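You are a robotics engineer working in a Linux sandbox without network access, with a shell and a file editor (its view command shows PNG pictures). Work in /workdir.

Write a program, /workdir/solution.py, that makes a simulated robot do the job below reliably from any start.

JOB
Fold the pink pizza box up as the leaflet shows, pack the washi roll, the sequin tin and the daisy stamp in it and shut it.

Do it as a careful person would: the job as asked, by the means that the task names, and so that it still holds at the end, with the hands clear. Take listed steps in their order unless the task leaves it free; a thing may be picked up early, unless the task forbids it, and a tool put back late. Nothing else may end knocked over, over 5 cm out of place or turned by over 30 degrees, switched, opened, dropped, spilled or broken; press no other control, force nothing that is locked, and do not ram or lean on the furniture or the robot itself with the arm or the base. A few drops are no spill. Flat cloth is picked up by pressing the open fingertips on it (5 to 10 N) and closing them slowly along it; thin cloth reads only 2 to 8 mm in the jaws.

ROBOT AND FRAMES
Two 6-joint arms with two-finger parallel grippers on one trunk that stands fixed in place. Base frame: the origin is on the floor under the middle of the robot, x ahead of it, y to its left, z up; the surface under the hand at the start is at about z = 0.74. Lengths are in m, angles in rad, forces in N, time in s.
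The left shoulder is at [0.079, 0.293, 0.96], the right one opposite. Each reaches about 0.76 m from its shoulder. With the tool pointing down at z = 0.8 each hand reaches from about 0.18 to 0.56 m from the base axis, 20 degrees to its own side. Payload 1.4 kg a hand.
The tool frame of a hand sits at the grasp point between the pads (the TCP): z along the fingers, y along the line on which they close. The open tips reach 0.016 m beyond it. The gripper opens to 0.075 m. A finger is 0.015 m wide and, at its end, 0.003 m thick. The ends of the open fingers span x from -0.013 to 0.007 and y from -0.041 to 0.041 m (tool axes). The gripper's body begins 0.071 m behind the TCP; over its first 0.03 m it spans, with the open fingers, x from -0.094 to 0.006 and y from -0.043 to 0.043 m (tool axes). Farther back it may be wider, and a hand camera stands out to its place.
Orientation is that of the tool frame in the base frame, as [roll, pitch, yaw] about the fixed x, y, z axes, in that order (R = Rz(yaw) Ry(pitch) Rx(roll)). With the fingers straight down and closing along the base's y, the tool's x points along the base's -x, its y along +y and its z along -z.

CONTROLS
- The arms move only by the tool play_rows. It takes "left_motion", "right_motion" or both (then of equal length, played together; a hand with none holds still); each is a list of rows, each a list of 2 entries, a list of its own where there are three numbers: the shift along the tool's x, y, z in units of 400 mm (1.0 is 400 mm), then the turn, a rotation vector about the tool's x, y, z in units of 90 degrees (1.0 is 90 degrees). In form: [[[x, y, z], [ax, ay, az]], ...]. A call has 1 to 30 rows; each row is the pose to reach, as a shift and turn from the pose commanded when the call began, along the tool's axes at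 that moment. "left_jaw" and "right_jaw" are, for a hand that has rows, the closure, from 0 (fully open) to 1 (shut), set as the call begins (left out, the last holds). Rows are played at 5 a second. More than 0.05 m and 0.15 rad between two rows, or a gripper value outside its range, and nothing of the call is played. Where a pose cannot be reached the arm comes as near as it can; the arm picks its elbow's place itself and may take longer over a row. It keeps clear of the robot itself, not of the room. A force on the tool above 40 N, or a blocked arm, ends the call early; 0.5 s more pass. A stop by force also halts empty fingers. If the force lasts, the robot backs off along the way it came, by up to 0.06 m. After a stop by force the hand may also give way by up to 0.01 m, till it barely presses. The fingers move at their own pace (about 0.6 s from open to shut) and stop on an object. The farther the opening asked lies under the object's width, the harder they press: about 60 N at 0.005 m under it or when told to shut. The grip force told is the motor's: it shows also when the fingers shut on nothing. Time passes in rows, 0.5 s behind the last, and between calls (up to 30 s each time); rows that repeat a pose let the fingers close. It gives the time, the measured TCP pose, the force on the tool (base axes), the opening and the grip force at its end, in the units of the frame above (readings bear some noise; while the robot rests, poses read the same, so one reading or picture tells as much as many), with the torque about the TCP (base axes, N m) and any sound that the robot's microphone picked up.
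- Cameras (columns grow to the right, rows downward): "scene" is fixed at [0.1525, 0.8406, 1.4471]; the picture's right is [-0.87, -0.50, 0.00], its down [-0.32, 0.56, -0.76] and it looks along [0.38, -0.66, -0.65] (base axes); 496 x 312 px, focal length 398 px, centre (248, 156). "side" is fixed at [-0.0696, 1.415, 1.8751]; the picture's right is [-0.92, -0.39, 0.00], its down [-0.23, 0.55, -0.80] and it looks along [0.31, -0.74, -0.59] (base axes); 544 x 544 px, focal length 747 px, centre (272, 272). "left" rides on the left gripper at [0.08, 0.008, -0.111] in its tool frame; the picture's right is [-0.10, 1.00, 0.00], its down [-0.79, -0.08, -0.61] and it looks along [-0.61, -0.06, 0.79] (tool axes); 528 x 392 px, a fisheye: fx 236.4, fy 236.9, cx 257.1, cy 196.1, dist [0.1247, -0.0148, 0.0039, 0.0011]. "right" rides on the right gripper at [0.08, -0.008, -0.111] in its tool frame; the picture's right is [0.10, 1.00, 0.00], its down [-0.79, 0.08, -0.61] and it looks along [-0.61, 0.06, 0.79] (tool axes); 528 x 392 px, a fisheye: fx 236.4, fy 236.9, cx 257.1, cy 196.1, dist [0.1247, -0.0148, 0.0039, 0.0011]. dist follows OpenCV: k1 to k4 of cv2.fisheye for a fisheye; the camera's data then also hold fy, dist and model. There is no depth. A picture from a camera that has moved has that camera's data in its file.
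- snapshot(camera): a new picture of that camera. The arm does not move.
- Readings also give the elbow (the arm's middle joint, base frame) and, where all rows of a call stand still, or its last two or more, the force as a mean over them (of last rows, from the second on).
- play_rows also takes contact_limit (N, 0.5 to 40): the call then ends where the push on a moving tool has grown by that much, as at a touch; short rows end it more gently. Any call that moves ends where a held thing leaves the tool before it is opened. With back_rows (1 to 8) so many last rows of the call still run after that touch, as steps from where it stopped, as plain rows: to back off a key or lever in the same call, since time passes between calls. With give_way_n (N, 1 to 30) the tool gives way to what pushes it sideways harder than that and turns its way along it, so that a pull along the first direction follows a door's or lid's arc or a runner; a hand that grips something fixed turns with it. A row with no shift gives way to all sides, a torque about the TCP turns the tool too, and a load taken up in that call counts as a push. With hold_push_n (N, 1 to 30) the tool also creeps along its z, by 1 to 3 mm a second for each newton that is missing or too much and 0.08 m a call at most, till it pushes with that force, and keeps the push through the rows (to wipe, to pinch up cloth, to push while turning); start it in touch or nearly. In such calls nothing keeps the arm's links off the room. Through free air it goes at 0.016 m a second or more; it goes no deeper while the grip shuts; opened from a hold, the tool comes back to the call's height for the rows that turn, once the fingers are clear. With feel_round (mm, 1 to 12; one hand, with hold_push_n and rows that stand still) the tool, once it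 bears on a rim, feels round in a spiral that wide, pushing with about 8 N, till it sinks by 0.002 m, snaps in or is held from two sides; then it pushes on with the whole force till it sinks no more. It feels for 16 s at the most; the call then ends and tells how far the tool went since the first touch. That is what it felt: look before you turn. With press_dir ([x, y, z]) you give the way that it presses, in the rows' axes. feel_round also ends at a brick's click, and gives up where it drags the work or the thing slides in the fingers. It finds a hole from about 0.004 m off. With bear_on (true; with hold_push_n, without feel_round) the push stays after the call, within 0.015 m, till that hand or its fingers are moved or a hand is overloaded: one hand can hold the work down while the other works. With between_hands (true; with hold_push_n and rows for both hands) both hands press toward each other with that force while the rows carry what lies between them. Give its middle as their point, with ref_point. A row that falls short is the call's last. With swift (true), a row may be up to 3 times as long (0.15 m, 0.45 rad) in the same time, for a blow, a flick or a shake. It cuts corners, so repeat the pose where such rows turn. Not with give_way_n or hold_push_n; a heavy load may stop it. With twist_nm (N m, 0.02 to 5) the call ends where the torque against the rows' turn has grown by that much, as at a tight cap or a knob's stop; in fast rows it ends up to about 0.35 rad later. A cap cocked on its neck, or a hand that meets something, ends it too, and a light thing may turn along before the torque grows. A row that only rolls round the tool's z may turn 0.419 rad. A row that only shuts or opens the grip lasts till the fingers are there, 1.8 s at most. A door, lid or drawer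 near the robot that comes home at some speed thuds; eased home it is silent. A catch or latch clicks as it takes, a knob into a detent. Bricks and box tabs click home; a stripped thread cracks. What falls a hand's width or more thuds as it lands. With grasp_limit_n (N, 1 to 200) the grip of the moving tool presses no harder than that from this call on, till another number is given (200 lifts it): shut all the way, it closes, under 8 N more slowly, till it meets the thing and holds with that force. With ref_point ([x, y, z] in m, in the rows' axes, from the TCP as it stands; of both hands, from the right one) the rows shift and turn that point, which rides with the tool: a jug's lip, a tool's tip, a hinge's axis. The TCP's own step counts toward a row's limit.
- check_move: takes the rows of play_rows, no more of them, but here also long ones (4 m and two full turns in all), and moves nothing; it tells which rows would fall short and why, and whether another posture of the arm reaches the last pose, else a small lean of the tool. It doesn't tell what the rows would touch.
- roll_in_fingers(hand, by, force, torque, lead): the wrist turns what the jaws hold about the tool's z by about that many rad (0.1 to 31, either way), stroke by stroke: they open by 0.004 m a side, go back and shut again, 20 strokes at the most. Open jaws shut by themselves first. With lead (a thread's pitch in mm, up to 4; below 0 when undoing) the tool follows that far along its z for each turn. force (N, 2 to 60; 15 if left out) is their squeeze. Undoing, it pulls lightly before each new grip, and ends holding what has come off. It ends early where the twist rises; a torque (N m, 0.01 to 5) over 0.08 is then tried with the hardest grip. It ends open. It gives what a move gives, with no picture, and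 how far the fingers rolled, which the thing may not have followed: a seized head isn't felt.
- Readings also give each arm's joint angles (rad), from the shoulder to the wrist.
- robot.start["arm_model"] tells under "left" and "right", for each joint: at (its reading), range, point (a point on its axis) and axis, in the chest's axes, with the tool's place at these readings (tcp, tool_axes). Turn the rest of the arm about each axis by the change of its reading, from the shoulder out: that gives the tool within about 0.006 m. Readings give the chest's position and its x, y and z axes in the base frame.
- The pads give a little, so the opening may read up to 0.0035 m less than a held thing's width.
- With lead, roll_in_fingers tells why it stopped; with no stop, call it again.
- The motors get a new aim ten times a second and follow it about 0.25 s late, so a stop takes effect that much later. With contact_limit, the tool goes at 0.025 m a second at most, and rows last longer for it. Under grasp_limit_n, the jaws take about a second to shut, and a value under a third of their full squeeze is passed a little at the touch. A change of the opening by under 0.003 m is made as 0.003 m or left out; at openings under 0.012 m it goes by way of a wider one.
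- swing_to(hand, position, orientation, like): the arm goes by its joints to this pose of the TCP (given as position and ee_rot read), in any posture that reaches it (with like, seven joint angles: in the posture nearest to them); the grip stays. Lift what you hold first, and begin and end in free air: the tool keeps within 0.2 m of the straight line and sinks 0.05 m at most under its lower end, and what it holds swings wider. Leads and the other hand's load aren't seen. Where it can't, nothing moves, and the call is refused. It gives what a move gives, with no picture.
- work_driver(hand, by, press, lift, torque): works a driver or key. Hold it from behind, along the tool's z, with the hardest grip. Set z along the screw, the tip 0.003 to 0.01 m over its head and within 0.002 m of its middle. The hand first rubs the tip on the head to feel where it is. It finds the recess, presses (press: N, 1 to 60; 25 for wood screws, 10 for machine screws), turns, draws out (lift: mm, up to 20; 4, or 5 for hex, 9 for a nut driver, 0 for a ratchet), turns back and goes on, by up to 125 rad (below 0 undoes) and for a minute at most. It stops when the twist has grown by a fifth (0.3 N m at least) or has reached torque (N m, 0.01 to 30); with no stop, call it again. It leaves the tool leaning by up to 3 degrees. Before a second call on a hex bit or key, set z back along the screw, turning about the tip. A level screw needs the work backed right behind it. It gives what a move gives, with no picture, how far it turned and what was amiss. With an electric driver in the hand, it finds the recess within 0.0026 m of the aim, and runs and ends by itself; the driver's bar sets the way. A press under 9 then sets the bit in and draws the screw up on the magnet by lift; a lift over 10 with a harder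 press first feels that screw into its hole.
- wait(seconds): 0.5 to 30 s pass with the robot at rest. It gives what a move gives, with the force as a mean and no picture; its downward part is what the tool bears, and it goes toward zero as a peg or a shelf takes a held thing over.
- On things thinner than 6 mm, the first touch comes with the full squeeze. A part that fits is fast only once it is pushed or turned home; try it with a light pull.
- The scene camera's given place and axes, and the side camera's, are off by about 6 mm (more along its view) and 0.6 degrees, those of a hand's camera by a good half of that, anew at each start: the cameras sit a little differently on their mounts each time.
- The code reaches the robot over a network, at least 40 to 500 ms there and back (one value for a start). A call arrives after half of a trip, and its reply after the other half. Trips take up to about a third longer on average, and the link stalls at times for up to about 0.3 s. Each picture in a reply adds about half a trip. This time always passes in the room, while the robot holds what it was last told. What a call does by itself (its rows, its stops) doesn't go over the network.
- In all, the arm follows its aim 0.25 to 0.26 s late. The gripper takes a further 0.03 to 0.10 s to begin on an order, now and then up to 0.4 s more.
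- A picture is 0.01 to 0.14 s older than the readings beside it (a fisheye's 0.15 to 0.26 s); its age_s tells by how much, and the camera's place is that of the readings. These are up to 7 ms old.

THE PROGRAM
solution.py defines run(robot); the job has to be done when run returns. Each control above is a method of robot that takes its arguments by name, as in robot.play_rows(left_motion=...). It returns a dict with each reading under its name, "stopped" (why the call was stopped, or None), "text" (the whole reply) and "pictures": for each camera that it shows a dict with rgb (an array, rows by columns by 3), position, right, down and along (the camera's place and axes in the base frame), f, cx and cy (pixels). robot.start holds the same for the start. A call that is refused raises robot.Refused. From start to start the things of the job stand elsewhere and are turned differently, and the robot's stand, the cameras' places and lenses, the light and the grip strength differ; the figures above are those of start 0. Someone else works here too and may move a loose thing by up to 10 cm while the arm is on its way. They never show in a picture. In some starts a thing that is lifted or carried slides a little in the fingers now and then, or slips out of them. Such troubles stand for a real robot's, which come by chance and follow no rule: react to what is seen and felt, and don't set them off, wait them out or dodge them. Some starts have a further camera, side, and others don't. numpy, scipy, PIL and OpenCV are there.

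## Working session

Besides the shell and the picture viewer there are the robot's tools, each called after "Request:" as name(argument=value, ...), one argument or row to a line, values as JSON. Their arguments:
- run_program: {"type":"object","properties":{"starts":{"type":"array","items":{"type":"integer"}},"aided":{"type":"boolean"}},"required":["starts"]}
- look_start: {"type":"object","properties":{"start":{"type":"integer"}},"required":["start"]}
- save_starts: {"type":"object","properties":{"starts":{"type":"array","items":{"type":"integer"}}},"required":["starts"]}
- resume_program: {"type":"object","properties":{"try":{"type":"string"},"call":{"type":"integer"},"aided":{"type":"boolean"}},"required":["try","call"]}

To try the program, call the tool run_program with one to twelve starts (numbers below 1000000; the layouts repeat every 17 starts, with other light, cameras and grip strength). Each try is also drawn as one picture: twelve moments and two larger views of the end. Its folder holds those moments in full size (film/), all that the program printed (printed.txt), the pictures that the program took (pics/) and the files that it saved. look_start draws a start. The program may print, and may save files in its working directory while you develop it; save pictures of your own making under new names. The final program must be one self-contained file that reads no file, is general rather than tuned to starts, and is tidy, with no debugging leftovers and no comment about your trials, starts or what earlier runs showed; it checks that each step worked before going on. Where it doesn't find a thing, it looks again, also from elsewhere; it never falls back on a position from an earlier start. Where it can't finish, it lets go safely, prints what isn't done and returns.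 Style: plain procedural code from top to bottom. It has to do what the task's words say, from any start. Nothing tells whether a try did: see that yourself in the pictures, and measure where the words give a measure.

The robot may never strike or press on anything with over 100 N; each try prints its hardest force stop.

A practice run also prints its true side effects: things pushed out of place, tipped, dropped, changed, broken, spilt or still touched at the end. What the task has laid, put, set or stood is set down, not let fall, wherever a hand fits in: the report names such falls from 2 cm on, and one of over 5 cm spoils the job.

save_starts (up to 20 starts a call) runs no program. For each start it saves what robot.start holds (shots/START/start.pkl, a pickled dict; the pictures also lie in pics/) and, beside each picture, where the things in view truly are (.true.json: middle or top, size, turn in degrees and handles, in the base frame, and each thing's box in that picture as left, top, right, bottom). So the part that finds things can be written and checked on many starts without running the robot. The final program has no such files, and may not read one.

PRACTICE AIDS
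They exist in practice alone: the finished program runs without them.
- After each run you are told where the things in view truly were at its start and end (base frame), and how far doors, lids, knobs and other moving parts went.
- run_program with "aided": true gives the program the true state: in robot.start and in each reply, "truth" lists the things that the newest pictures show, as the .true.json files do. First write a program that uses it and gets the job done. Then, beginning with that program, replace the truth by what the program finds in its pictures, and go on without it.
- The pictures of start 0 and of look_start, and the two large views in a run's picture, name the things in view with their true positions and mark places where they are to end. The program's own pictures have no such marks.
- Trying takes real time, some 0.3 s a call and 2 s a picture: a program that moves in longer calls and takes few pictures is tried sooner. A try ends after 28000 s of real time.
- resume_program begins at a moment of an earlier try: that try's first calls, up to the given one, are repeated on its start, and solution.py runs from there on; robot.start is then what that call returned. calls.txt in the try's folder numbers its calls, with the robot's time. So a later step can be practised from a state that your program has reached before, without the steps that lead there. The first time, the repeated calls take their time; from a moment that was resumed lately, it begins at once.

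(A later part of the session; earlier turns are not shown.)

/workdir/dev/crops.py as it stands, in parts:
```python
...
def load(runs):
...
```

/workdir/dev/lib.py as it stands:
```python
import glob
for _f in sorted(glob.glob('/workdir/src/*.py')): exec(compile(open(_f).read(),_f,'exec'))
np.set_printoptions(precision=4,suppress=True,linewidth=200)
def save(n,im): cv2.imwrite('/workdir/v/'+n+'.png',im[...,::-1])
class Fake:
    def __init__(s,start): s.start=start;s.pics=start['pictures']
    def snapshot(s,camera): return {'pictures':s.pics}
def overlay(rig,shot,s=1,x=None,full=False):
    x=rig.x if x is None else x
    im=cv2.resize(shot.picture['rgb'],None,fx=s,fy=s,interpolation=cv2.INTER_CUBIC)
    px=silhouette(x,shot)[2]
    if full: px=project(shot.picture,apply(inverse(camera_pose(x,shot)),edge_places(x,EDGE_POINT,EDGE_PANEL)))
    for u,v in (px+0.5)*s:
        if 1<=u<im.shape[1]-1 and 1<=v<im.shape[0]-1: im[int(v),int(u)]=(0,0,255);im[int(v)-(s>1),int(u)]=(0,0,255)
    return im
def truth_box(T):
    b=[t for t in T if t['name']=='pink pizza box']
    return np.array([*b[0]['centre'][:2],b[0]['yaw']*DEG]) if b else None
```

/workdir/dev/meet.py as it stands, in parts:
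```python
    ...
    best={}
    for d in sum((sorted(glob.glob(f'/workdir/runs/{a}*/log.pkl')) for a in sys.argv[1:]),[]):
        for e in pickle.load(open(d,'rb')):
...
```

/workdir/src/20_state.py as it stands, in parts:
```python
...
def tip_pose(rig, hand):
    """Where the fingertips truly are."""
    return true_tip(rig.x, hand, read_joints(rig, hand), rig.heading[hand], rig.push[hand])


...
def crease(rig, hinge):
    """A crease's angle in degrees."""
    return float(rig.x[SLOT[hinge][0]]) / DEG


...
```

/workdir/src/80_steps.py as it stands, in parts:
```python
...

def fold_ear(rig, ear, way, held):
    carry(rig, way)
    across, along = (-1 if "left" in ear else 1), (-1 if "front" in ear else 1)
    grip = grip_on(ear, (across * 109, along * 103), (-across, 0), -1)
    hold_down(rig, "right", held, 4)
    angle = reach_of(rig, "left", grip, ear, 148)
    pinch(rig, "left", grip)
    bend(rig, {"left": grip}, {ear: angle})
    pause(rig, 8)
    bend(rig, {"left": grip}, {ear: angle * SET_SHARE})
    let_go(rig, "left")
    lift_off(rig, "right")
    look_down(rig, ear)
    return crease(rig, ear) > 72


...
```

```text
truly, at the start (base frame, m): pink pizza box middle [0.38, 0.124, 0.741], turned -89.0 degrees; washi roll middle [0.336, -0.255, 0.752], turned -18.0 degrees; pink pizza box inside top [0.382, 0.124, 0.743], turned -89.0 degrees; sequin tin middle [0.381, -0.194, 0.752], turned -6.0 degrees; daisy stamp middle [0.384, -0.119, 0.753], turned -26.0 degrees; goods tray middle [0.37, -0.19, 0.746], turned -18.0 degrees; pink pizza box right front ear middle [0.288, 0.021, 0.741], turned to -0.0 degrees (shut 90.0, open 0.0); pink pizza box wall top middle [0.26, 0.121, 0.741], turned to -0.0 degrees (shut 90.0, open 0.0); pink pizza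 box front wall middle [0.287, 0.122, 0.741], turned to -0.0 degrees (shut 90.0, open 0.0); pink pizza box inner wall middle [0.233, 0.121, 0.741], turned to 0.0 degrees (shut 90.0, open 0.0); pink pizza box right side middle [0.383, 0.023, 0.741], turned to -0.0 degrees (shut 90.0, open 0.0); pink pizza box left front ear middle [0.283, 0.222, 0.741], turned to -0.0 degrees (shut 90.0, open 0.0); pink pizza box left side middle [0.378, 0.224, 0.741], turned to -0.0 degrees (shut 90.0, open 0.0); pink pizza box right back ear middle [0.475, 0.025, 0.741], turned to 0.0 degrees (shut 90.0, open 0.0); pink pizza box back wall middle [0.474, 0.126, 0.741], turned to -0.0 degrees (shut 90.0, open 0.0); pink pizza box left back ear middle [0.471, 0.226, 0.741], turned to 0.0 degrees (shut 90.0, open 0.0)
truly, at the end (base frame, m): pink pizza box middle [0.469, 0.177, 0.741], turned 32.0 degrees; washi roll middle [0.336, -0.255, 0.752], turned -18.0 degrees; pink pizza box inside top [0.468, 0.179, 0.743], turned 32.0 degrees; sequin tin middle [0.381, -0.194, 0.752], turned -6.0 degrees; daisy stamp middle [0.384, -0.119, 0.753], turned -26.0 degrees; pink pizza box lid flap middle [0.335, 0.39, 0.807], turned to 1.3 degrees (shut 90.0, open 0.0); pink pizza box lid middle [0.375, 0.326, 0.772], turned to 19.1 degrees (shut 90.0, open 0.0); goods tray middle [0.37, -0.19, 0.746], turned -18.0 degrees; pink pizza box right lid wing middle [0.45, 0.376, 0.773], turned to 0.6 degrees (shut 90.0, open 0.0); pink pizza box left lid wing middle [0.298, 0.28, 0.773], turned to 0.3 degrees (shut 90.0, open 0.0); pink pizza box back wall middle [0.419, 0.256, 0.744], turned to 5.0 degrees (shut 90.0, open 0.0); pink pizza box right back ear middle [0.474, 0.263, 0.766], turned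 to 81.6 degrees (shut 90.0, open 0.0); pink pizza box left back ear middle [0.391, 0.208, 0.766], turned to 86.4 degrees (shut 90.0, open 0.0); pink pizza box right side middle [0.534, 0.218, 0.766], turned to 89.2 degrees (shut 90.0, open 0.0); pink pizza box left side middle [0.403, 0.136, 0.766], turned to 89.2 degrees (shut 90.0, open 0.0); pink pizza box wall top middle [0.504, 0.121, 0.79], turned to 88.4 degrees (shut 90.0, open 0.0)
truly, parts that move: pink pizza box right front ear turns from 90 (shut) to 0 (open) degrees: -0 at the start, -12.7 to 148.1 on the way, 89.6 at the end; pink pizza box wall top turns from 90 (shut) to 0 (open) degrees: -0 at the start, -0.2 to 98 on the way, 88.4 at the end; pink pizza box front wall turns from 90 (shut) to 0 (open) degrees: -0 at the start, -0.6 to 91 on the way, 89.4 at the end; pink pizza box inner wall turns from 90 (shut) to 0 (open) degrees: 0 at the start, 0 to 106.8 on the way, 90.7 at the end; pink pizza box right side turns from 90 (shut) to 0 (open) degrees: -0 at the start, -0 to 142.4 on the way, 89.2 at the end; pink pizza box left front ear turns from 90 (shut) to 0 (open) degrees: -0 at the start, -13.2 to 148.1 on the way, 89.6 at the end; pink pizza box left side turns from 90 (shut) to 0 (open) degrees: -0 at the start, -0 to 142.6 on the way, 89.2 at the end; pink pizza box right back ear turns from 90 (shut) to 0 (open) degrees: 0 at the start, -12.9 to 138 on the way, 81.6 at the end
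FAILED fold the back wall up | retries: 3

start 43: the program ran to its end; ended at 1485 s after 469 calls; force stops 0; side effects: none; picture: runs/096_start43/film.png
truly, at the start (base frame, m): pink pizza box middle [0.398, 0.118, 0.741], turned -132.0 degrees; washi roll middle [0.24, -0.28, 0.752], turned -53.0 degrees; pink pizza box inside top [0.4, 0.117, 0.743], turned -132.0 degrees; sequin tin middle [0.312, -0.256, 0.752], turned -41.0 degrees; daisy stamp middle [0.358, -0.197, 0.753], turned -61.0 degrees; pink pizza box right side middle [0.331, 0.043, 0.741], turned to -0.0 degrees (shut 90.0, open 0.0); pink pizza box right front ear middle [0.261, 0.106, 0.741], turned to -0.0 degrees (shut 90.0, open 0.0); pink pizza box right back ear middle [0.401, -0.019, 0.741], turned to 0.0 degrees (shut 90.0, open 0.0); pink pizza box front wall middle [0.329, 0.18, 0.741], turned to -0.0 degrees (shut 90.0, open 0.0); pink pizza box wall top middle [0.308, 0.198, 0.741], turned to -0.0 degrees (shut 90.0, open 0.0); pink pizza box inner wall middle [0.288, 0.216, 0.741], turned to 0.0 degrees (shut 90.0, open 0.0); pink pizza box back wall middle [0.468, 0.056, 0.741], turned to -0.0 degrees (shut 90.0, open 0.0); goods tray middle [0.305, -0.247, 0.746], turned -53.0 degrees; pink pizza box right lid wing middle [0.476, -0.072, 0.741], turned to 0.0 degrees (shut 90.0, open 0.0); pink pizza box left side middle [0.465, 0.193, 0.741], turned to -0.0 degrees (shut 90.0, open 0.0); pink pizza box left front ear middle [0.395, 0.256, 0.741], turned to -0.0 degrees (shut 90.0, open 0.0)
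truly, at the end (base frame, m): pink pizza box inside top [0.417, 0.173, 0.743], turned 8.0 degrees; daisy stamp middle [0.447, 0.161, 0.752], turned -5.0 degrees; pink pizza box left back ear middle [0.358, 0.229, 0.766], turned to 89.6 degrees (shut 90.0, open 0.0); pink pizza box back wall middle [0.407, 0.239, 0.766], turned to 89.9 degrees (shut 90.0, open 0.0); pink pizza box wall top middle [0.427, 0.106, 0.79], turned to 86.5 degrees (shut 90.0, open 0.0); pink pizza box front wall middle [0.428, 0.102, 0.766], turned to 89.4 degrees (shut 90.0, open 0.0); pink pizza box inner wall middle [0.427, 0.109, 0.766], turned to 92.6 degrees (shut 90.0, open 0.0); pink pizza box lid flap middle [0.426, 0.113, 0.768], turned to 89.0 degrees (shut 90.0, open 0.0); pink pizza box left side middle [0.341, 0.16, 0.766], turned to 89.3 degrees (shut 90.0, open 0.0); pink pizza box left lid wing middle [0.345, 0.163, 0.77], turned to 88.7 degrees (shut 90.0, open 0.0); pink pizza box lid middle [0.417, 0.176, 0.788], turned to 91.1 degrees (shut 90.0, open 0.0); goods tray middle [0.297, -0.249, 0.746], turned -53.0 degrees; pink pizza box right lid wing middle [0.488, 0.184, 0.77], turned to 89.7 degrees (shut 90.0, open 0.0); pink pizza box right side middle [0.493, 0.182, 0.766], turned to 89.3 degrees (shut 90.0, open 0.0)
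truly, parts that move: pink pizza box right side turns from 90 (shut) to 0 (open) degrees: -0 at the start, -0.1 to 143.1 on the way, 89.3 at the end; pink pizza box right front ear turns from 90 (shut) to 0 (open) degrees: -0 at the start, -14.1 to 148.1 on the way, 89.6 at the end; pink pizza box right back ear turns from 90 (shut) to 0 (open) degrees: 0 at the start, -14.4 to 143.8 on the way, 89.6 at the end; pink pizza box front wall turns from 90 (shut) to 0 (open) degrees: -0 at the start, -0.3 to 91 on the way, 89.4 at the end; pink pizza box wall top turns from 90 (shut) to 0 (open) degrees: -0 at the start, -0.3 to 98.3 on the way, 86.5 at the end; pink pizza box inner wall turns from 90 (shut) to 0 (open) degrees: 0 at the start, 0 to 107.3 on the way, 92.6 at the end; pink pizza box back wall turns from 90 (shut) to 0 (open) degrees: -0 at the start, -1 to 90.6 on the way, 89.9 at the end; pink pizza box right lid wing turns from 90 (shut) to 0 (open) degrees: 0 at the start, 0 to 151.7 on the way, 89.7 at the end
all steps done | retries: 0

start 44: the program ran to its end; ended at 1331 s after 484 calls; force stops 0; side effects: none; picture: runs/096_start44/film.png
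truly, at the start (base frame, m): pink pizza box middle [0.415, 0.132, 0.741], turned -28.0 degrees; washi roll middle [0.412, -0.124, 0.752], turned -61.0 degrees; pink pizza box inside top [0.416, 0.134, 0.743], turned -28.0 degrees; sequin tin middle [0.487, -0.111, 0.752], turned -49.0 degrees; daisy stamp middle [0.54, -0.058, 0.753], turned -69.0 degrees; pink pizza box left side middle [0.326, 0.179, 0.741], turned to -0.0 degrees (shut 90.0, open 0.0); pink pizza box left back ear middle [0.369, 0.261, 0.741], turned to 0.0 degrees (shut 90.0, open 0.0); pink pizza box left front ear middle [0.282, 0.095, 0.741], turned to -0.0 degrees (shut 90.0, open 0.0); pink pizza box back wall middle [0.459, 0.215, 0.741], turned to -0.0 degrees (shut 90.0, open 0.0); pink pizza box front wall middle [0.372, 0.05, 0.741], turned to -0.0 degrees (shut 90.0, open 0.0); pink pizza box left lid wing middle [0.421, 0.337, 0.741], turned to 0.0 degrees (shut 90.0, open 0.0); pink pizza box wall top middle [0.36, 0.026, 0.741], turned to -0.0 degrees (shut 90.0, open 0.0); pink pizza box lid middle [0.499, 0.293, 0.741], turned to 0.0 degrees (shut 90.0, open 0.0); pink pizza box inner wall middle [0.347, 0.002, 0.741], turned to 0.0 degrees (shut 90.0, open 0.0); pink pizza box right side middle [0.505, 0.086, 0.741], turned to -0.0 degrees (shut 90.0, open 0.0); pink pizza box right back ear middle [0.547, 0.168, 0.741], turned to 0.0 degrees (shut 90.0, open 0.0)
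truly, at the end (base frame, m): pink pizza box middle [0.418, 0.17, 0.741], turned 9.0 degrees; washi roll middle [0.409, 0.21, 0.751], turned 10.0 degrees; pink pizza box inside top [0.418, 0.172, 0.743], turned 9.0 degrees; sequin tin middle [0.394, 0.162, 0.751], turned 40.0 degrees; daisy stamp middle [0.448, 0.171, 0.752], turned -96.0 degrees; pink pizza box left back ear middle [0.359, 0.228, 0.766], turned to 89.6 degrees (shut 90.0, open 0.0); pink pizza box left front ear middle [0.381, 0.098, 0.766], turned to 89.6 degrees (shut 90.0, open 0.0); pink pizza box back wall middle [0.407, 0.239, 0.766], turned to 89.8 degrees (shut 90.0, open 0.0); pink pizza box wall top middle [0.428, 0.105, 0.79], turned to 86.6 degrees (shut 90.0, open 0.0); pink pizza box front wall middle [0.429, 0.102, 0.766], turned to 89.4 degrees (shut 90.0, open 0.0); pink pizza box inner wall middle [0.428, 0.109, 0.766], turned to 92.5 degrees (shut 90.0, open 0.0); pink pizza box lid flap middle [0.427, 0.112, 0.768], turned to 88.9 degrees (shut 90.0, open 0.0); pink pizza box right back ear middle [0.457, 0.243, 0.766], turned to 89.6 degrees (shut 90.0, open 0.0); goods tray middle [0.481, -0.096, 0.746], turned -62.0 degrees; pink pizza box left side middle [0.342, 0.159, 0.766], turned to 89.3 degrees (shut 90.0, open 0.0); pink pizza box left lid wing middle [0.346, 0.162, 0.77], turned to 88.9 degrees (shut 90.0, open 0.0)
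truly, parts that move: pink pizza box left side turns from 90 (shut) to 0 (open) degrees: -0 at the start, -0.1 to 142 on the way, 89.3 at the end; pink pizza box left back ear turns from 90 (shut) to 0 (open) degrees: 0 at the start, -12 to 147.5 on the way, 89.6 at the end; pink pizza box left front ear turns from 90 (shut) to 0 (open) degrees: -0 at the start, -11.8 to 148.2 on the way, 89.6 at the end; pink pizza box back wall turns from 90 (shut) to 0 (open) degrees: -0 at the start, -0.8 to 90.6 on the way, 89.8 at the end; pink pizza box front wall turns from 90 (shut) to 0 (open) degrees: -0 at the start, -0.1 to 91.3 on the way, 89.4 at the end; pink pizza box left lid wing turns from 90 (shut) to 0 (open) degrees: 0 at the start, -0.7 to 151.2 on the way, 88.9 at the end; pink pizza box wall top turns from 90 (shut) to 0 (open) degrees: -0 at the start, -0.3 to 98.3 on the way, 86.6 at the end; pink pizza box lid turns from 90 (shut) to 0 (open) degrees: 0 at the start, -0.8 to 91.2 on the way, 91.2 at the end
all steps done | retries: 0

start 45: the program ran to its end; ended at 1418 s after 486 calls; force stops 0; side effects: none; picture: runs/096_start45/film.png
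truly, at the start (base frame, m): pink pizza box middle [0.447, 0.184, 0.741], turned -52.0 degrees; washi roll middle [0.481, -0.12, 0.752], turned 68.0 degrees; pink pizza box inside top [0.448, 0.185, 0.743], turned -52.0 degrees; sequin tin middle [0.423, -0.071, 0.752], turned 80.0 degrees; daisy stamp middle [0.349, -0.062, 0.753], turned 60.0 degrees; pink pizza box left front ear middle [0.31, 0.206, 0.741], turned to -0.0 degrees (shut 90.0, open 0.0); pink pizza box left side middle [0.385, 0.264, 0.741], turned to -0.0 degrees (shut 90.0, open 0.0); pink pizza box front wall middle [0.373, 0.127, 0.741], turned to -0.0 degrees (shut 90.0, open 0.0); pink pizza box wall top middle [0.351, 0.11, 0.741], turned to -0.0 degrees (shut 90.0, open 0.0); pink pizza box inner wall middle [0.33, 0.094, 0.741], turned to 0.0 degrees (shut 90.0, open 0.0); pink pizza box left back ear middle [0.458, 0.321, 0.741], turned to 0.0 degrees (shut 90.0, open 0.0); pink pizza box right front ear middle [0.433, 0.047, 0.741], turned to -0.0 degrees (shut 90.0, open 0.0); pink pizza box back wall middle [0.52, 0.241, 0.741], turned to -0.0 degrees (shut 90.0, open 0.0); pink pizza box right side middle [0.508, 0.105, 0.741], turned to -0.0 degrees (shut 90.0, open 0.0); goods tray middle [0.419, -0.082, 0.746], turned 68.0 degrees; pink pizza box right back ear middle [0.581, 0.162, 0.741], turned to 0.0 degrees (shut 90.0, open 0.0)
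truly, at the end (base frame, m): washi roll middle [0.398, 0.213, 0.751], turned 162.0 degrees; pink pizza box inside top [0.408, 0.179, 0.743], turned 9.0 degrees; sequin tin middle [0.383, 0.16, 0.751], turned 153.0 degrees; pink pizza box left back ear middle [0.349, 0.234, 0.766], turned to 89.4 degrees (shut 90.0, open 0.0); goods tray middle [0.417, -0.08, 0.746], turned 68.0 degrees; pink pizza box back wall middle [0.397, 0.247, 0.766], turned to 87.3 degrees (shut 90.0, open 0.0); pink pizza box wall top middle [0.42, 0.112, 0.79], turned to 88.4 degrees (shut 90.0, open 0.0); pink pizza box front wall middle [0.42, 0.109, 0.766], turned to 89.4 degrees (shut 90.0, open 0.0); pink pizza box inner wall middle [0.419, 0.116, 0.766], turned to 90.7 degrees (shut 90.0, open 0.0); pink pizza box lid flap middle [0.418, 0.12, 0.771], turned to 87.2 degrees (shut 90.0, open 0.0); pink pizza box lid middle [0.408, 0.184, 0.79], turned to 92.3 degrees (shut 90.0, open 0.0); pink pizza box left lid wing middle [0.337, 0.169, 0.772], turned to 88.7 degrees (shut 90.0, open 0.0); pink pizza box left side middle [0.333, 0.165, 0.766], turned to 89.3 degrees (shut 90.0, open 0.0); pink pizza box right lid wing middle [0.479, 0.193, 0.772], turned to 90.5 degrees (shut 90.0, open 0.0); pink pizza box right side middle [0.484, 0.19, 0.766], turned to 89.3 degrees (shut 90.0, open 0.0)
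truly, parts that move: pink pizza box left front ear turns from 90 (shut) to 0 (open) degrees: -0 at the start, -11.6 to 148.4 on the way, 89.6 at the end; pink pizza box left side turns from 90 (shut) to 0 (open) degrees: -0 at the start, -0 to 141.9 on the way, 89.3 at the end; pink pizza box front wall turns from 90 (shut) to 0 (open) degrees: -0 at the start, -0.1 to 91.6 on the way, 89.4 at the end; pink pizza box wall top turns from 90 (shut) to 0 (open) degrees: -0 at the start, -0.3 to 97.8 on the way, 88.4 at the end; pink pizza box inner wall turns from 90 (shut) to 0 (open) degrees: 0 at the start, 0 to 106.6 on the way, 90.7 at the end; pink pizza box left back ear turns from 90 (shut) to 0 (open) degrees: 0 at the start, -11.9 to 147.9 on the way, 89.4 at the end; pink pizza box right front ear turns from 90 (shut) to 0 (open) degrees: -0 at the start, -9.9 to 147.8 on the way, 89.6 at the end; pink pizza box back wall turns from 90 (shut) to 0 (open) degrees: -0 at the start, -2.9 to 90.6 on the way, 87.3 at the end
all steps done | retries: 1
```

```bash
cd /workdir; grep "^Tried" runs/096*/trace.txt | cut -c1-220; grep -v "stops so far" runs/096_start42/trace.txt | tail -14 | cut -c1-260; cat dev/tr.py | head -40
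```

```text
runs/096_start36/trace.txt:Tried to fold the left wing in, but the box wasn't where it was looked for.
runs/096_start39/trace.txt:Tried to fold the left front ear in, but it didn't hold.
runs/096_start41/trace.txt:Tried to fold the back wall up, but a move ended early (left hand out of reach, approached as far as the arm can: row 3 (row 3: the arm would meet the robot's body; short by 0.005 m and 0.0 rad
runs/096_start42/trace.txt:Tried to fold the back wall up, but it didn't hold.
runs/096_start42/trace.txt:Tried to fold the back wall up, but it didn't hold.
runs/096_start42/trace.txt:Tried to fold the back wall up, but a move ended early (left hand out of reach, approached as far as the arm can: row 12 (row 12: the arm would meet the other arm; short by 0.004 m and 0.0 rad)
runs/096_start45/trace.txt:Tried to fold the left front ear in, but it didn't hold.
      fits l64r78 l69r79
[195 542s] #7 fold the right back ear in: Ls=85 Rs=85 Lfe=87 Rfe=87 Lbe=87 Rbe=82 box 370,336,-7 est-4-2-0
      fits l66r83
[216 602s] #8 fold the front wall up: Ls=85 Rs=85 Lfe=88 Rfe=88 Lbe=87 Rbe=82 fw=48 box 370,336,-7 est-4+1-0
      fits l67r54
   [247] ['heard: click, click']
[265 737s] #9 roll the inner wall over: Rfe=90 Lbe=87 Rbe=81 fw=89 top=89 in=90 box 358,185,3 est-5-2+0
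      fits l75r72 l55r70l51r84l71r85l82r83 l79r85
Tried to fold the back wall up, but it didn't hold.
Tried to fold the back wall up, but it didn't hold.
   [305] ['left hand out of reach, approached as far as the arm can: row 12 (row 12: the arm would meet the other arm; short by 0.004 m and 0.0 rad)']
Tried to fold the back wall up, but a move ended early (left hand out of reach, approached as far as the arm can: row 12 (row 12: the arm would meet the other arm; short by 0.004 m and 0.0 rad)).
[315 871s] #10 fold the back wall up: Ls=89 Rs=89 Lbe=86 Rbe=82 top=88 bw=5 lid=19 flap=1 box 469,177,32 est-4-4-1
      fits l73 l28l69 l72 l35l69 l76
import sys,glob,pickle; sys.path.insert(0,'/workdir/dev')
from harness import *
# tr.py RUN first last [keys] : per-call trace
d=glob.glob(f'/workdir/runs/{sys.argv[1]}*')[0]
L=pickle.load(open(d+'/log.pkl','rb'));a,b=int(sys.argv[2]),int(sys.argv[3]);keys=sys.argv[4].split(',') if len(sys.argv)>4 else None
truth=[];last=None
for e in L:
    r=e['r'];truth=r.get('truth',truth)
    if 'left_position' in r: last=r
    if not a<=e['n']<=b: continue
    rig=SimpleNamespace(**e['rig']);rig.reply=last or rig.reply
    rig.robot=SimpleNamespace(truth=truth,n=e['n'],t=r.get('time',0))
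    st=[s for s in e['stack'] if s[0] not in('do_step','<lambda>','play','ask','follow','<listcomp>')]
    tag=f"{st[0][1]}:"+'>'.join(s[0] for s in st[1:3])+(' '+e['kw']['camera'] if e['name']=='snapshot' else '')
    hands=[h for h in HANDS if h+'_motion' in e['kw']]
    for h in hands:
        if rig.reply[h+'_gripper_force']>5 and rig.reply[h+'_finger_gap']>0.0005: tag+=' gap%.1f'%(rig.reply[h+'_finger_gap']*1e3)
    if r.get('stopped'): tag+=' STOP '+r['stopped'][:60]
    if 'refused' in e: tag+=' REFUSED '+e['refused'][:200]
    tell(rig,tag,hands,keys)
```

View /workdir/runs/096_start42/film.png

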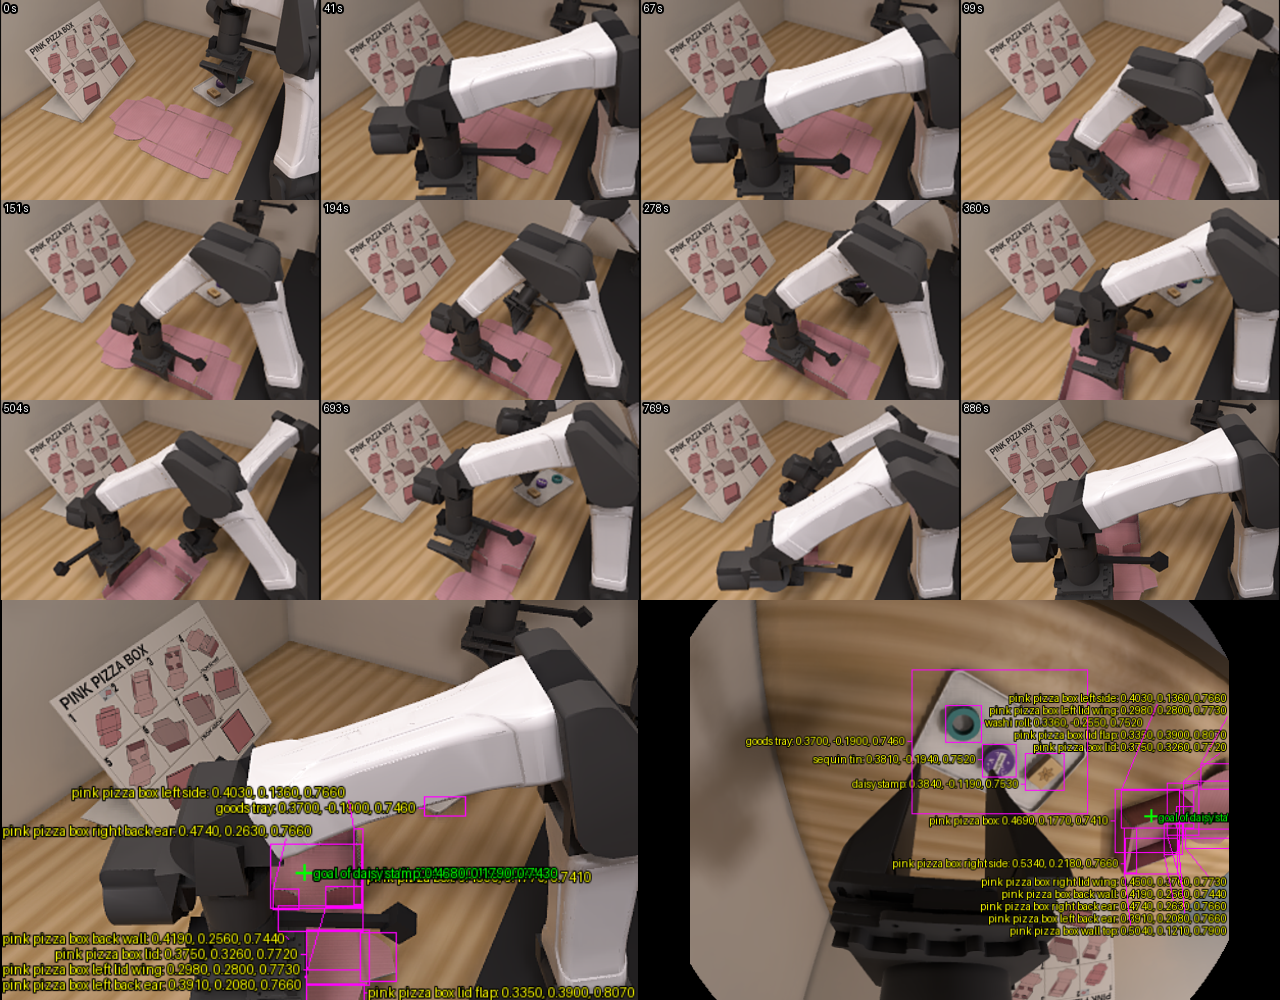

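```bash
cd /workdir; python3 dev/tr.py 096_start42 178 195 Rbe,Lbe,Rs,box | cut -c1-200; python3 dev/tr.py 096_start42 266 285 Rbe,Lbe,bw,lid,box | cut -c1-200; for d in runs/096* runs/092*; do echo $d $(grep "#7" $d/trace.txt | cut -d: -f2); done
```

```text
[178 496s] 93:hold_down>travel Rs=85 Lbe=87 Rbe=-1 box 375,333,-10 est-5-2-0 |r at -43,-137,17.3 err 0.4,-2.3,-3.3 F [0 0 2]
[179 497s] 93:hold_down>go Rs=85 Lbe=87 Rbe=-1 box 375,333,-10 est-5-2-0 |r at -44,-137,7.0 err 0.1,-2.1,1.4 F [1 0 4]
[180 498s] 93:hold_down>bear Rs=85 Lbe=87 Rbe=-1 box 375,333,-10 est-5-2-0 |r at -44,-136,7.3 err -0.2,-0.9,1.7 F [0 0 9]
[181 504s] 95:pinch>travel Rs=85 Rbe=-1 box 375,333,-10 est-5-2-0 |l at 78,102,70.6 err -1.5,-0.6,-3.6 F [0 0 1]
[182 506s] 95:pinch>go Rs=85 Lbe=87 Rbe=-1 box 375,333,-10 est-5-2-0 |l at 75,101,30.1 err -3.4,-1.4,-4.3 F [-1 -1  2]
[183 508s] 95:pinch>shut_on_card gap2.0 Rs=87 Lbe=87 Rbe=-1 box 374,334,-10 est-4-3-0 |l at 76,102,29.7 err -1.6,-0.7,-4.6 F [0 0 3]
[184 515s] 96:bend gap2.0 Rs=87 Lbe=87 Rbe=118 box 373,335,-9 tilt 1 est-3-4-1 |l at 43,52,33.6 err -15.5,18.0,-1.4 F [-4 -2  0]
[185 517s] 96:bend gap2.3 Rs=86 Lbe=87 Rbe=136 box 368,337,-7 tilt 3 est+2-6-3 |l at 47,45,36.6 err -11.6,11.3,1.6 F [2 5 1]
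[186 526s] 97:pause Rs=85 Lbe=87 Rbe=138 box 368,337,-6 tilt 3 est+2-6-4
[187 530s] 98:bend gap2.0 Rs=85 Lbe=87 Rbe=84 box 370,336,-7 tilt 2 est+0-5-3 |l at 36,73,36.2 err -4.8,5.4,0.4 F [3 2 1]
[188 531s] 99:let_go>bear gap2.0 Rs=85 Lbe=87 Rbe=84 box 370,336,-7 tilt 2 est+0-5-3 |l at 36,73,36.2 err -4.8,5.4,0.4 F [3 3 1]
[189 533s] 99:let_go>set_jaw Rs=85 Lbe=87 Rbe=82 box 370,336,-7 est+0-5-3 |l at 35,74,36.3 err -5.6,6.3,0.5 F [0 1 1]
[190 535s] 99:let_go>go Rs=85 Lbe=87 Rbe=82 box 370,336,-7 est+0-5-3 |l at 39,69,74.2 err -3.5,2.0,-1.6 F [ 0  0 -3]
[191 536s] 100:lift_off>bear Rs=85 Lbe=87 Rbe=82 box 370,336,-7 est+0-5-3 |r at -42,-137,6.5 err 1.6,-1.8,0.9 F [-2 -7  6]
[192 539s] 100:lift_off>go Rs=85 Lbe=87 Rbe=82 box 370,336,-7 est+0-5-3 |r at -41,-136,86.7 err 2.5,-1.0,-3.3 F [ 0 -1 -2]
[193 542s] 101:look_down>look_from Rs=85 Lbe=87 Rbe=82 box 370,336,-7 est+0-5-3 |l at -45,21,129.3 err -0.6,-0.2,-0.7 F [4 2 0] |r at 16,-306,128.2 err 2.4,-2.8,-1.8 F [2 6 1]
[194 0s] 101:look_down>look_from left Rs=85 Lbe=87 Rbe=82 box 370,336,-7 est+0-5-3
[195 0s] 101:look_down>look_from right Rs=85 Lbe=87 Rbe=82 box 370,336,-7 est+0-5-3
[266 745s] 225:hold_front>pinch Lbe=87 Rbe=81 bw=0 lid=-0 box 358,185,3 est-5-2+0 |r at 7,-67,63.9 err -3.1,-0.9,-5.3 F [0 0 1]
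[267 747s] 225:hold_front>pinch Lbe=87 Rbe=81 bw=0 lid=-0 box 358,185,3 est-5-2+0 |r at 8,-65,27.3 err -2.2,1.1,-1.9 F [1 0 2]
[268 750s] 225:hold_front>pinch gap8.6 Lbe=86 Rbe=81 bw=0 lid=-0 box 358,189,3 est-5-6+0 |r at 8,-65,27.1 err -2.0,0.7,-2.1 F [0 1 4]
[269 753s] 226:bend gap8.6 Lbe=86 Rbe=81 bw=0 lid=0 box 472,177,31 tilt 1 est-119+6-28 |r at 152,-72,27.5 err 1.1,-1.0,-1.7 F [-8 -6  0]
[270 755s] 227:look_from>travel Lbe=86 Rbe=81 bw=0 box 472,177,31 tilt 1 est-7-5+0 |l at 0,269,160.0 err -1.5,4.5,0.0 F [ 4 -1  0]
[271 0s] 227:look_from>look left Lbe=86 Rbe=81 bw=0 box 472,177,31 tilt 1 est-7-5+0
[272 758s] 229:bend gap8.9 Lbe=86 Rbe=81 bw=-2 box 472,178,31 tilt 5 est-6-3-0 |r at 8,-70,25.2 err -1.6,-1.5,-4.3 F [9 2 0]
[273 762s] 230:travel Lbe=86 lid=-2 box 472,178,31 tilt 5 est-6-3-0 |l at -24,285,27.1 err -4.1,0.6,-1.0 F [-1  0  1]
[274 764s] 231:go lid=-2 box 472,178,31 tilt 5 est-6-3-0 |l at -23,252,27.0 err -3.3,0.3,-1.1 F [ 3  3 -4]
[275 766s] 232:bend gap8.9 lid=3 box 474,179,31 tilt 1 est-8-4-0 |r at 11,-68,27.0 err 0.9,-1.9,-2.2 F [-4 -2  1]
[276 769s] 234:sweep Lbe=86 lid=26 box 474,179,31 tilt 1 est-8-4-0 |l at -22,193,160.2 err -1.8,-1.5,0.1 F [-1  1 -3]
[277 772s] 235:sweep Lbe=86 Rbe=82 bw=5 lid=18 box 474,178,31 tilt 1 est-8-3-0 |l at -23,53,209.7 err -3.0,-2.1,-1.2 F [-4  2 -1]
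[278 779s] 236:pause Lbe=86 Rbe=82 bw=5 lid=18 box 474,179,31 tilt 1 est-8-4-0
[279 782s] 237:sweep Lbe=86 Rbe=82 lid=18 box 473,179,31 tilt 1 est-7-4-0 |l at -21,203,147.1 err -1.1,0.6,-2.5 F [ 0 -1  2]
[280 784s] 238:go Lbe=86 Rbe=82 bw=5 box 473,179,31 tilt 1 est-7-4-0 |l at -22,220,172.8 err -1.7,0.9,-1.4 F [ 0 -1 -2]
[281 787s] 240:look_from>travel Lbe=86 Rbe=82 bw=5 box 473,179,31 tilt 1 est-7-4-0 |l at -50,245,220.0 err -2.4,0.9,-0.0 F [ 1  0 -2]
[282 0s] 240:look_from>look left Lbe=86 Rbe=82 bw=5 box 473,179,31 tilt 1 est-7-4-0
[283 792s] 226:bend gap8.9 Lbe=86 Rbe=82 bw=5 box 467,178,32 est+1-2-1 |r at 3,-67,24.8 err -2.0,0.5,-4.4 F [ 8  3 -1]
[284 794s] 227:look_from>travel Lbe=86 Rbe=82 bw=5 box 467,178,32 est-2-6-1 |l at 0,267,157.2 err -1.2,1.9,-2.8 F [ 0 -1  1]
[285 0s] 227:look_from>look left Lbe=86 Rbe=82 bw=5 box 467,178,32 est-2-6-1
runs/096_start34 Ls=85 Rs=85 Lfe=87 Rfe=87 Lbe=87 Rbe=86 box 370,332,-9 est+1-3-1
runs/096_start35 Ls=85 Rs=85 Lfe=87 Rfe=87 Lbe=87 Rbe=86 box 366,332,-9 est+3-2-1
runs/096_start36 Ls=84 Rs=85 Lfe=87 Rfe=87 Lbe=87 Rbe=86 box 377,325,-11 est-6+5+1
runs/096_start37 Ls=83 Rs=85 Lfe=87 Rfe=87 Lbe=87 Rbe=86 box 363,327,-9 est+3+2-1
runs/096_start38 Ls=85 Rs=85 Lfe=87 Rfe=87 Lbe=87 Rbe=86 box 375,324,-10 est-4+3+0
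runs/096_start39 Ls=85 Rs=85 Lfe=87 Rfe=87 Lbe=87 Rbe=87 box 365,334,-9 est+4-4-0
runs/096_start40 Ls=80 Rs=85 Lfe=84 Rfe=88 Lbe=87 Rbe=87 box 370,330,-10 est-2+2+0
runs/096_start41 Ls=85 Rs=85 Lfe=87 Rfe=87 Lbe=86 Rbe=87 box 373,325,-11 est-1+1-0
runs/096_start42 Ls=85 Rs=85 Lfe=87 Rfe=87 Lbe=87 Rbe=82 box 370,336,-7 est-4-2-0
runs/096_start43 Ls=85 Rs=86 Lfe=87 Rfe=87 Lbe=87 Rbe=85 box 366,331,-9 est+2+1+0
runs/096_start44 Ls=85 Rs=85 Lfe=88 Rfe=87 Lbe=87 Rbe=87 box 368,333,-10 est+2-2-0
runs/096_start45 Ls=85 Rs=84 Lfe=88 Rfe=87 Lbe=87 Rbe=86 box 354,332,-9 est+13-2-1
runs/092_start18 Ls=85 Rs=85 Lfe=87 Rfe=87 Lbe=87 Rbe=83 box 361,334,-8 est+6-2-1
runs/092_start21 Ls=84 Rs=85 Lfe=87 Rfe=87 Lbe=86 Rbe=86 box 373,327,-10 est-2+1-0
runs/092_start23 Ls=85 Rs=85 Lfe=88 Rfe=87 Lbe=87 Rbe=87 box 371,329,-9 est-2+2-0
runs/092_start24 Ls=85 Rs=85 Lfe=88 Rfe=87 Lbe=87 Rbe=87 box 373,327,-11 est-3+3+1
runs/092_start25 Ls=85 Rs=85 Lfe=87 Rfe=87 Lbe=87 Rbe=86 box 375,331,-9 est-6-1-1
runs/092_start26 Ls=85 Rs=86 Lfe=85 Rfe=87 Lbe=87 Rbe=86 box 370,330,-10 est+1-1-0
runs/092_start27 Ls=85 Rs=85 Lfe=87 Rfe=87 Lbe=87 Rbe=87 box 364,334,-9 est+5-2-1
runs/092_start29 Ls=85 Rs=85 Lfe=87 Rfe=87 Lbe=87 Rbe=86 box 365,327,-10 est+3+2-0
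runs/092_start31 Ls=85 Rs=85 Lfe=87 Rfe=87 Lbe=88 Rbe=86 box 365,329,-10 est+1+1+1
runs/092_start32 Ls=85 Rs=85 Lfe=85 Rfe=86 Lbe=87 Rbe=86 box 361,331,-9 est+10+2-0
runs/092_start33 Ls=84 Rs=85 Lfe=87 Rfe=89 Lbe=87 Rbe=86 box 367,331,-10 est+0-0+0
```

```bash
cd /workdir; cat > dev/ears.py <<'E'
import sys,glob,pickle; sys.path.insert(0,'/workdir/dev')
from harness import *
EARS=["left front ear","right front ear","left back ear","right back ear"]
for d in sum((sorted(glob.glob(f'/workdir/runs/{a}*/log.pkl')) for a in sys.argv[1:]),[]):
    L=pickle.load(open(d,'rb'));row=[];T={}
    for i,e in enumerate(L):
        T.update({t['name']:t for t in e['r'].get('truth',[])})
        fe=[s for s in e['stack'] if s[0]=='fold_ear']
        if not fe: continue
        rig=SimpleNamespace(**e['rig'])
        if e['name']=='wait':
            ear=max(EARS,key=lambda k:crease(rig,k));aim=crease(rig,ear);rig.reply=e['r']
            top=angle_of(T['pink pizza box '+ear]);err=np.linalg.norm(tip_pose(rig,'left')[:3,3]-rig.aim['left'][:3,3])*1e3
        if e['name']=='snapshot' and i+1<len(L) and L[i+1]['name']!='snapshot' and [s[0] for s in e['stack']][e['stack'].index(fe[0])+1]=='look_down':
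            row.append(f"{ear[0]}{ear.split()[1][0]} {aim:.0f}>{top:.0f}({err:.0f}) {angle_of(T['pink pizza box '+ear]):.0f}~{crease(SimpleNamespace(**L[i+1]['rig']),ear):.0f}")
    print(d.split('/')[-2],' | '.join(row))
E
grep -n "def tell" -A32 dev/harness.py | cut -c1-220
```

```text
23:def tell(rig,tag='',hands=(),keys=None):
24-    a=angles(rig);b=[t for t in rig.robot.truth if t['name']=='pink pizza box']
25-    s=f"[{rig.robot.n} {rig.robot.t:.0f}s] {tag} "+' '.join(f'{k}={a[k]:.0f}' for k in SHORT.values() if k in a and (abs(a[k])>0.9 if keys is None else k in keys))
26-    if b: s+=f" box {b[0]['centre'][0]*1e3:.0f},{b[0]['centre'][1]*1e3:.0f},{b[0]['yaw']:.0f}"+(f" tilt {b[0]['tilt']}" if b[0]['tilt'] else '')
27-    B=inverse(box_pose(rig.x))
28-    if b:
29-        e=rig.x[SLOT['box']]-truth_box(rig.robot.truth);s+=f" est{e[0]*1e3:+.0f}{e[1]*1e3:+.0f}{((e[2]/DEG+180)%360-180):+.0f}"
30-    if b and getattr(rig,'things',None):
31-        TB=inverse(pose((*b[0]['centre'][:2],TABLE),turn(Z,b[0]['yaw']*DEG)))
32-        for t in rig.robot.truth:
33-            if t['name'] in rig.things and (keys is None or t['name'][0]+t['name'][1] in keys):
34-                p=apply(TB,t['centre'])*1e3;e=(rig.things[t['name']][:2]-t['centre'][:2])*1e3
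35-                s+=f" {t['name'][:2]}({p[0]:.0f},{p[1]:.0f},{p[2]:.0f}"+(f" tilt{t['tilt']}" if t.get('tilt') else '')+(f" e{e[0]:+.0f}{e[1]:+.0f}" if abs(e).max()<30 else '')+")"
36-    for h in hands:
37-        p=(B@tip_pose(rig,h))[:3,3]*1e3;e=p-(B@rig.aim[h])[:3,3]*1e3
38-        s+=f" |{h[0]} at {p[0]:.0f},{p[1]:.0f},{p[2]:.1f} err {e[0]:.1f},{e[1]:.1f},{e[2]:.1f} F {np.round(B[:3,:3]@rig.reply[h+'_wrist_force']).astype(int)}"
39-    print(s)
40-def mark(rig,name):
41-    d=packrig(rig);d['n']=rig.robot.n
42-    pickle.dump(d,open(f'mark_{name}.pkl','wb'));print(f'MARK {name} call {rig.robot.n}')
43-def begin(robot,resume=None):
44-    spy=Spy(robot)
45-    if resume:
46-        d=pickle.load(open('/workdir/runs/%s/mark_%s.pkl'%resume,'rb'));spy.n=d.pop('n')
47-        rig=SimpleNamespace(robot=spy,**d)
48-        if not hasattr(rig,'push'): rig.push={'left':np.zeros(3),'right':-Z*8}
49-        if not hasattr(rig,'shapes'): rig.shapes=[]
50-        if not hasattr(rig,'clicks'): rig.clicks=getattr(rig,'heard','').count('click')
51-        k=ENDS[-1]-len(rig.x);rig.x=np.pad(rig.x,(0,k));rig.cov=np.pad(rig.cov,(0,k))
52-        if 'left_position' in robot.start: rig.reply=robot.start
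53-    else: rig=new_rig(spy)
54-    spy.rig=rig
55-    return rig
```

```bash
cd /workdir; sed -n 1,22p dev/harness.py | cut -c1-260
```

```text
import sys,pickle,time,os,traceback
import lib
from lib import *
SHORT={'left side':'Ls','right side':'Rs','left front ear':'Lfe','right front ear':'Rfe','left back ear':'Lbe','right back ear':'Rbe','front wall':'fw','wall top':'top','inner wall':'in','back wall':'bw','lid':'lid','left lid wing':'Lw','right lid wing':'Rw','
class Spy:
    def __init__(s,robot): s.r=robot;s.start=robot.start;s.Refused=robot.Refused;s.n=0;s.log=[];s.truth=robot.start.get('truth',[]);s.rig=None;s.t=robot.start['time']
    def __getattr__(s,name):
        def f(**kw):
            s.n+=1
            r=getattr(s.r,name)(**kw)
            if 'truth' in r: s.truth=r['truth']
            s.t=r.get('time',s.t)
            odd=[k+': '+str(r[k])[:150] for k in r if not k.startswith(('left_','right_','chest','left joints','right joints')) and k not in ('time','text','pictures','truth','taken') and r[k] is not None]
            if odd: print('   [%d]'%s.n,odd)
            s.log.append(dict(n=s.n,name=name,kw=kw,r={k:v for k,v in r.items() if k!='text'},rig=packrig(s.rig) if s.rig else None))
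            return r
        return f
def packrig(rig):
    import copy
    return {k:copy.deepcopy(v) for k,v in vars(rig).items() if k!='robot'}
def angles(rig):
    return {SHORT[t['name'][15:]]:t['now'] for t in rig.robot.truth if 'now' in t}
```

```bash
cd /workdir; sed -i "s/^EARS=/angle_of=lambda t:t['now']\nEARS=/" dev/ears.py; python3 dev/ears.py 096 092
```

```text
096_start34 lf 148>148(4) 87~87 | rf 148>148(3) 87~87 | lb 148>148(3) 87~87 | rb 148>147(5) 86~86
096_start35 lf 148>147(3) 87~87 | rf 148>148(1) 87~88 | lb 148>148(2) 87~87 | rb 148>144(6) 86~87
096_start36 lf 148>148(1) 87~87 | rf 148>148(1) 87~87 | lb 148>148(3) 87~87 | rb 148>148(4) 86~86
096_start37 lf 148>148(4) 87~87 | rf 148>148(2) 87~87 | lb 148>148(3) 87~87 | rb 148>146(5) 86~86
096_start38 lf 148>147(4) 87~85 | rf 148>148(3) 87~88 | lb 148>147(3) 87~87 | rb 148>147(5) 86~86
096_start39 lf 148>149(4) 88~68 | lf 148>148(2) 87~87 | rf 148>148(2) 87~87 | lb 148>148(2) 87~87 | rb 148>148(4) 87~87
096_start40 lf 148>142(10) 84~87 | rf 148>148(3) 88~87 | lb 148>148(1) 87~87 | rb 148>148(2) 87~87
096_start41 lf 148>149(4) 87~87 | rf 148>148(4) 87~87 | lb 148>147(4) 86~87 | rb 148>148(4) 87~88
096_start42 lf 148>148(2) 87~87 | rf 148>148(2) 87~87 | lb 148>148(2) 87~87 | rb 148>138(16) 82~87
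096_start43 lf 148>148(3) 87~87 | rf 148>148(2) 87~87 | lb 148>148(3) 87~87 | rb 148>144(7) 85~84
096_start44 lf 148>148(2) 88~88 | rf 148>148(2) 87~87 | lb 148>148(4) 87~87 | rb 148>146(4) 87~85
096_start45 lf 148>148(3) 87~68 | lf 148>148(4) 88~76 | rf 148>148(2) 87~87 | lb 148>148(2) 87~87 | rb 148>148(3) 86~87
092_start18 lf 148>147(4) 87~87 | rf 148>148(2) 87~87 | lb 148>148(3) 87~87 | rb 148>140(11) 83~84
092_start21 lf 148>148(4) 87~87 | rf 148>148(3) 87~87 | lb 148>148(4) 86~87 | rb 148>148(4) 86~85
092_start23 lf 148>149(3) 88~87 | rf 148>148(1) 87~87 | lb 148>148(2) 87~87 | rb 148>148(3) 87~87
092_start24 lf 148>149(3) 88~87 | rf 148>147(2) 87~87 | lb 148>148(4) 87~87 | rb 148>148(4) 87~86
092_start25 lf 148>148(3) 87~87 | rf 148>149(2) 87~87 | lb 148>148(3) 87~87 | rb 148>148(3) 86~86
092_start26 lf 148>144(5) 86~87 | rf 148>148(2) 87~87 | lb 148>148(3) 87~87 | rb 148>144(6) 86~86
092_start27 lf 148>148(3) 87~87 | rf 148>148(3) 87~87 | lb 148>148(3) 87~87 | rb 148>148(3) 87~87
092_start29 lf 148>146(4) 87~87 | rf 148>148(2) 87~87 | lb 148>148(3) 87~87 | rb 148>145(4) 86~86
092_start31 lf 148>147(4) 87~87 | rf 148>149(1) 87~87 | lb 148>148(2) 88~87 | rb 148>148(4) 86~86
092_start32 lf 148>143(8) 85~87 | rf 148>148(4) 86~87 | lb 148>148(3) 87~87 | rb 148>145(5) 86~85
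092_start33 lf 148>148(3) 87~87 | rf 148>151(5) 90~87 | lb 148>148(2) 87~87 | rb 148>148(3) 86~86
```

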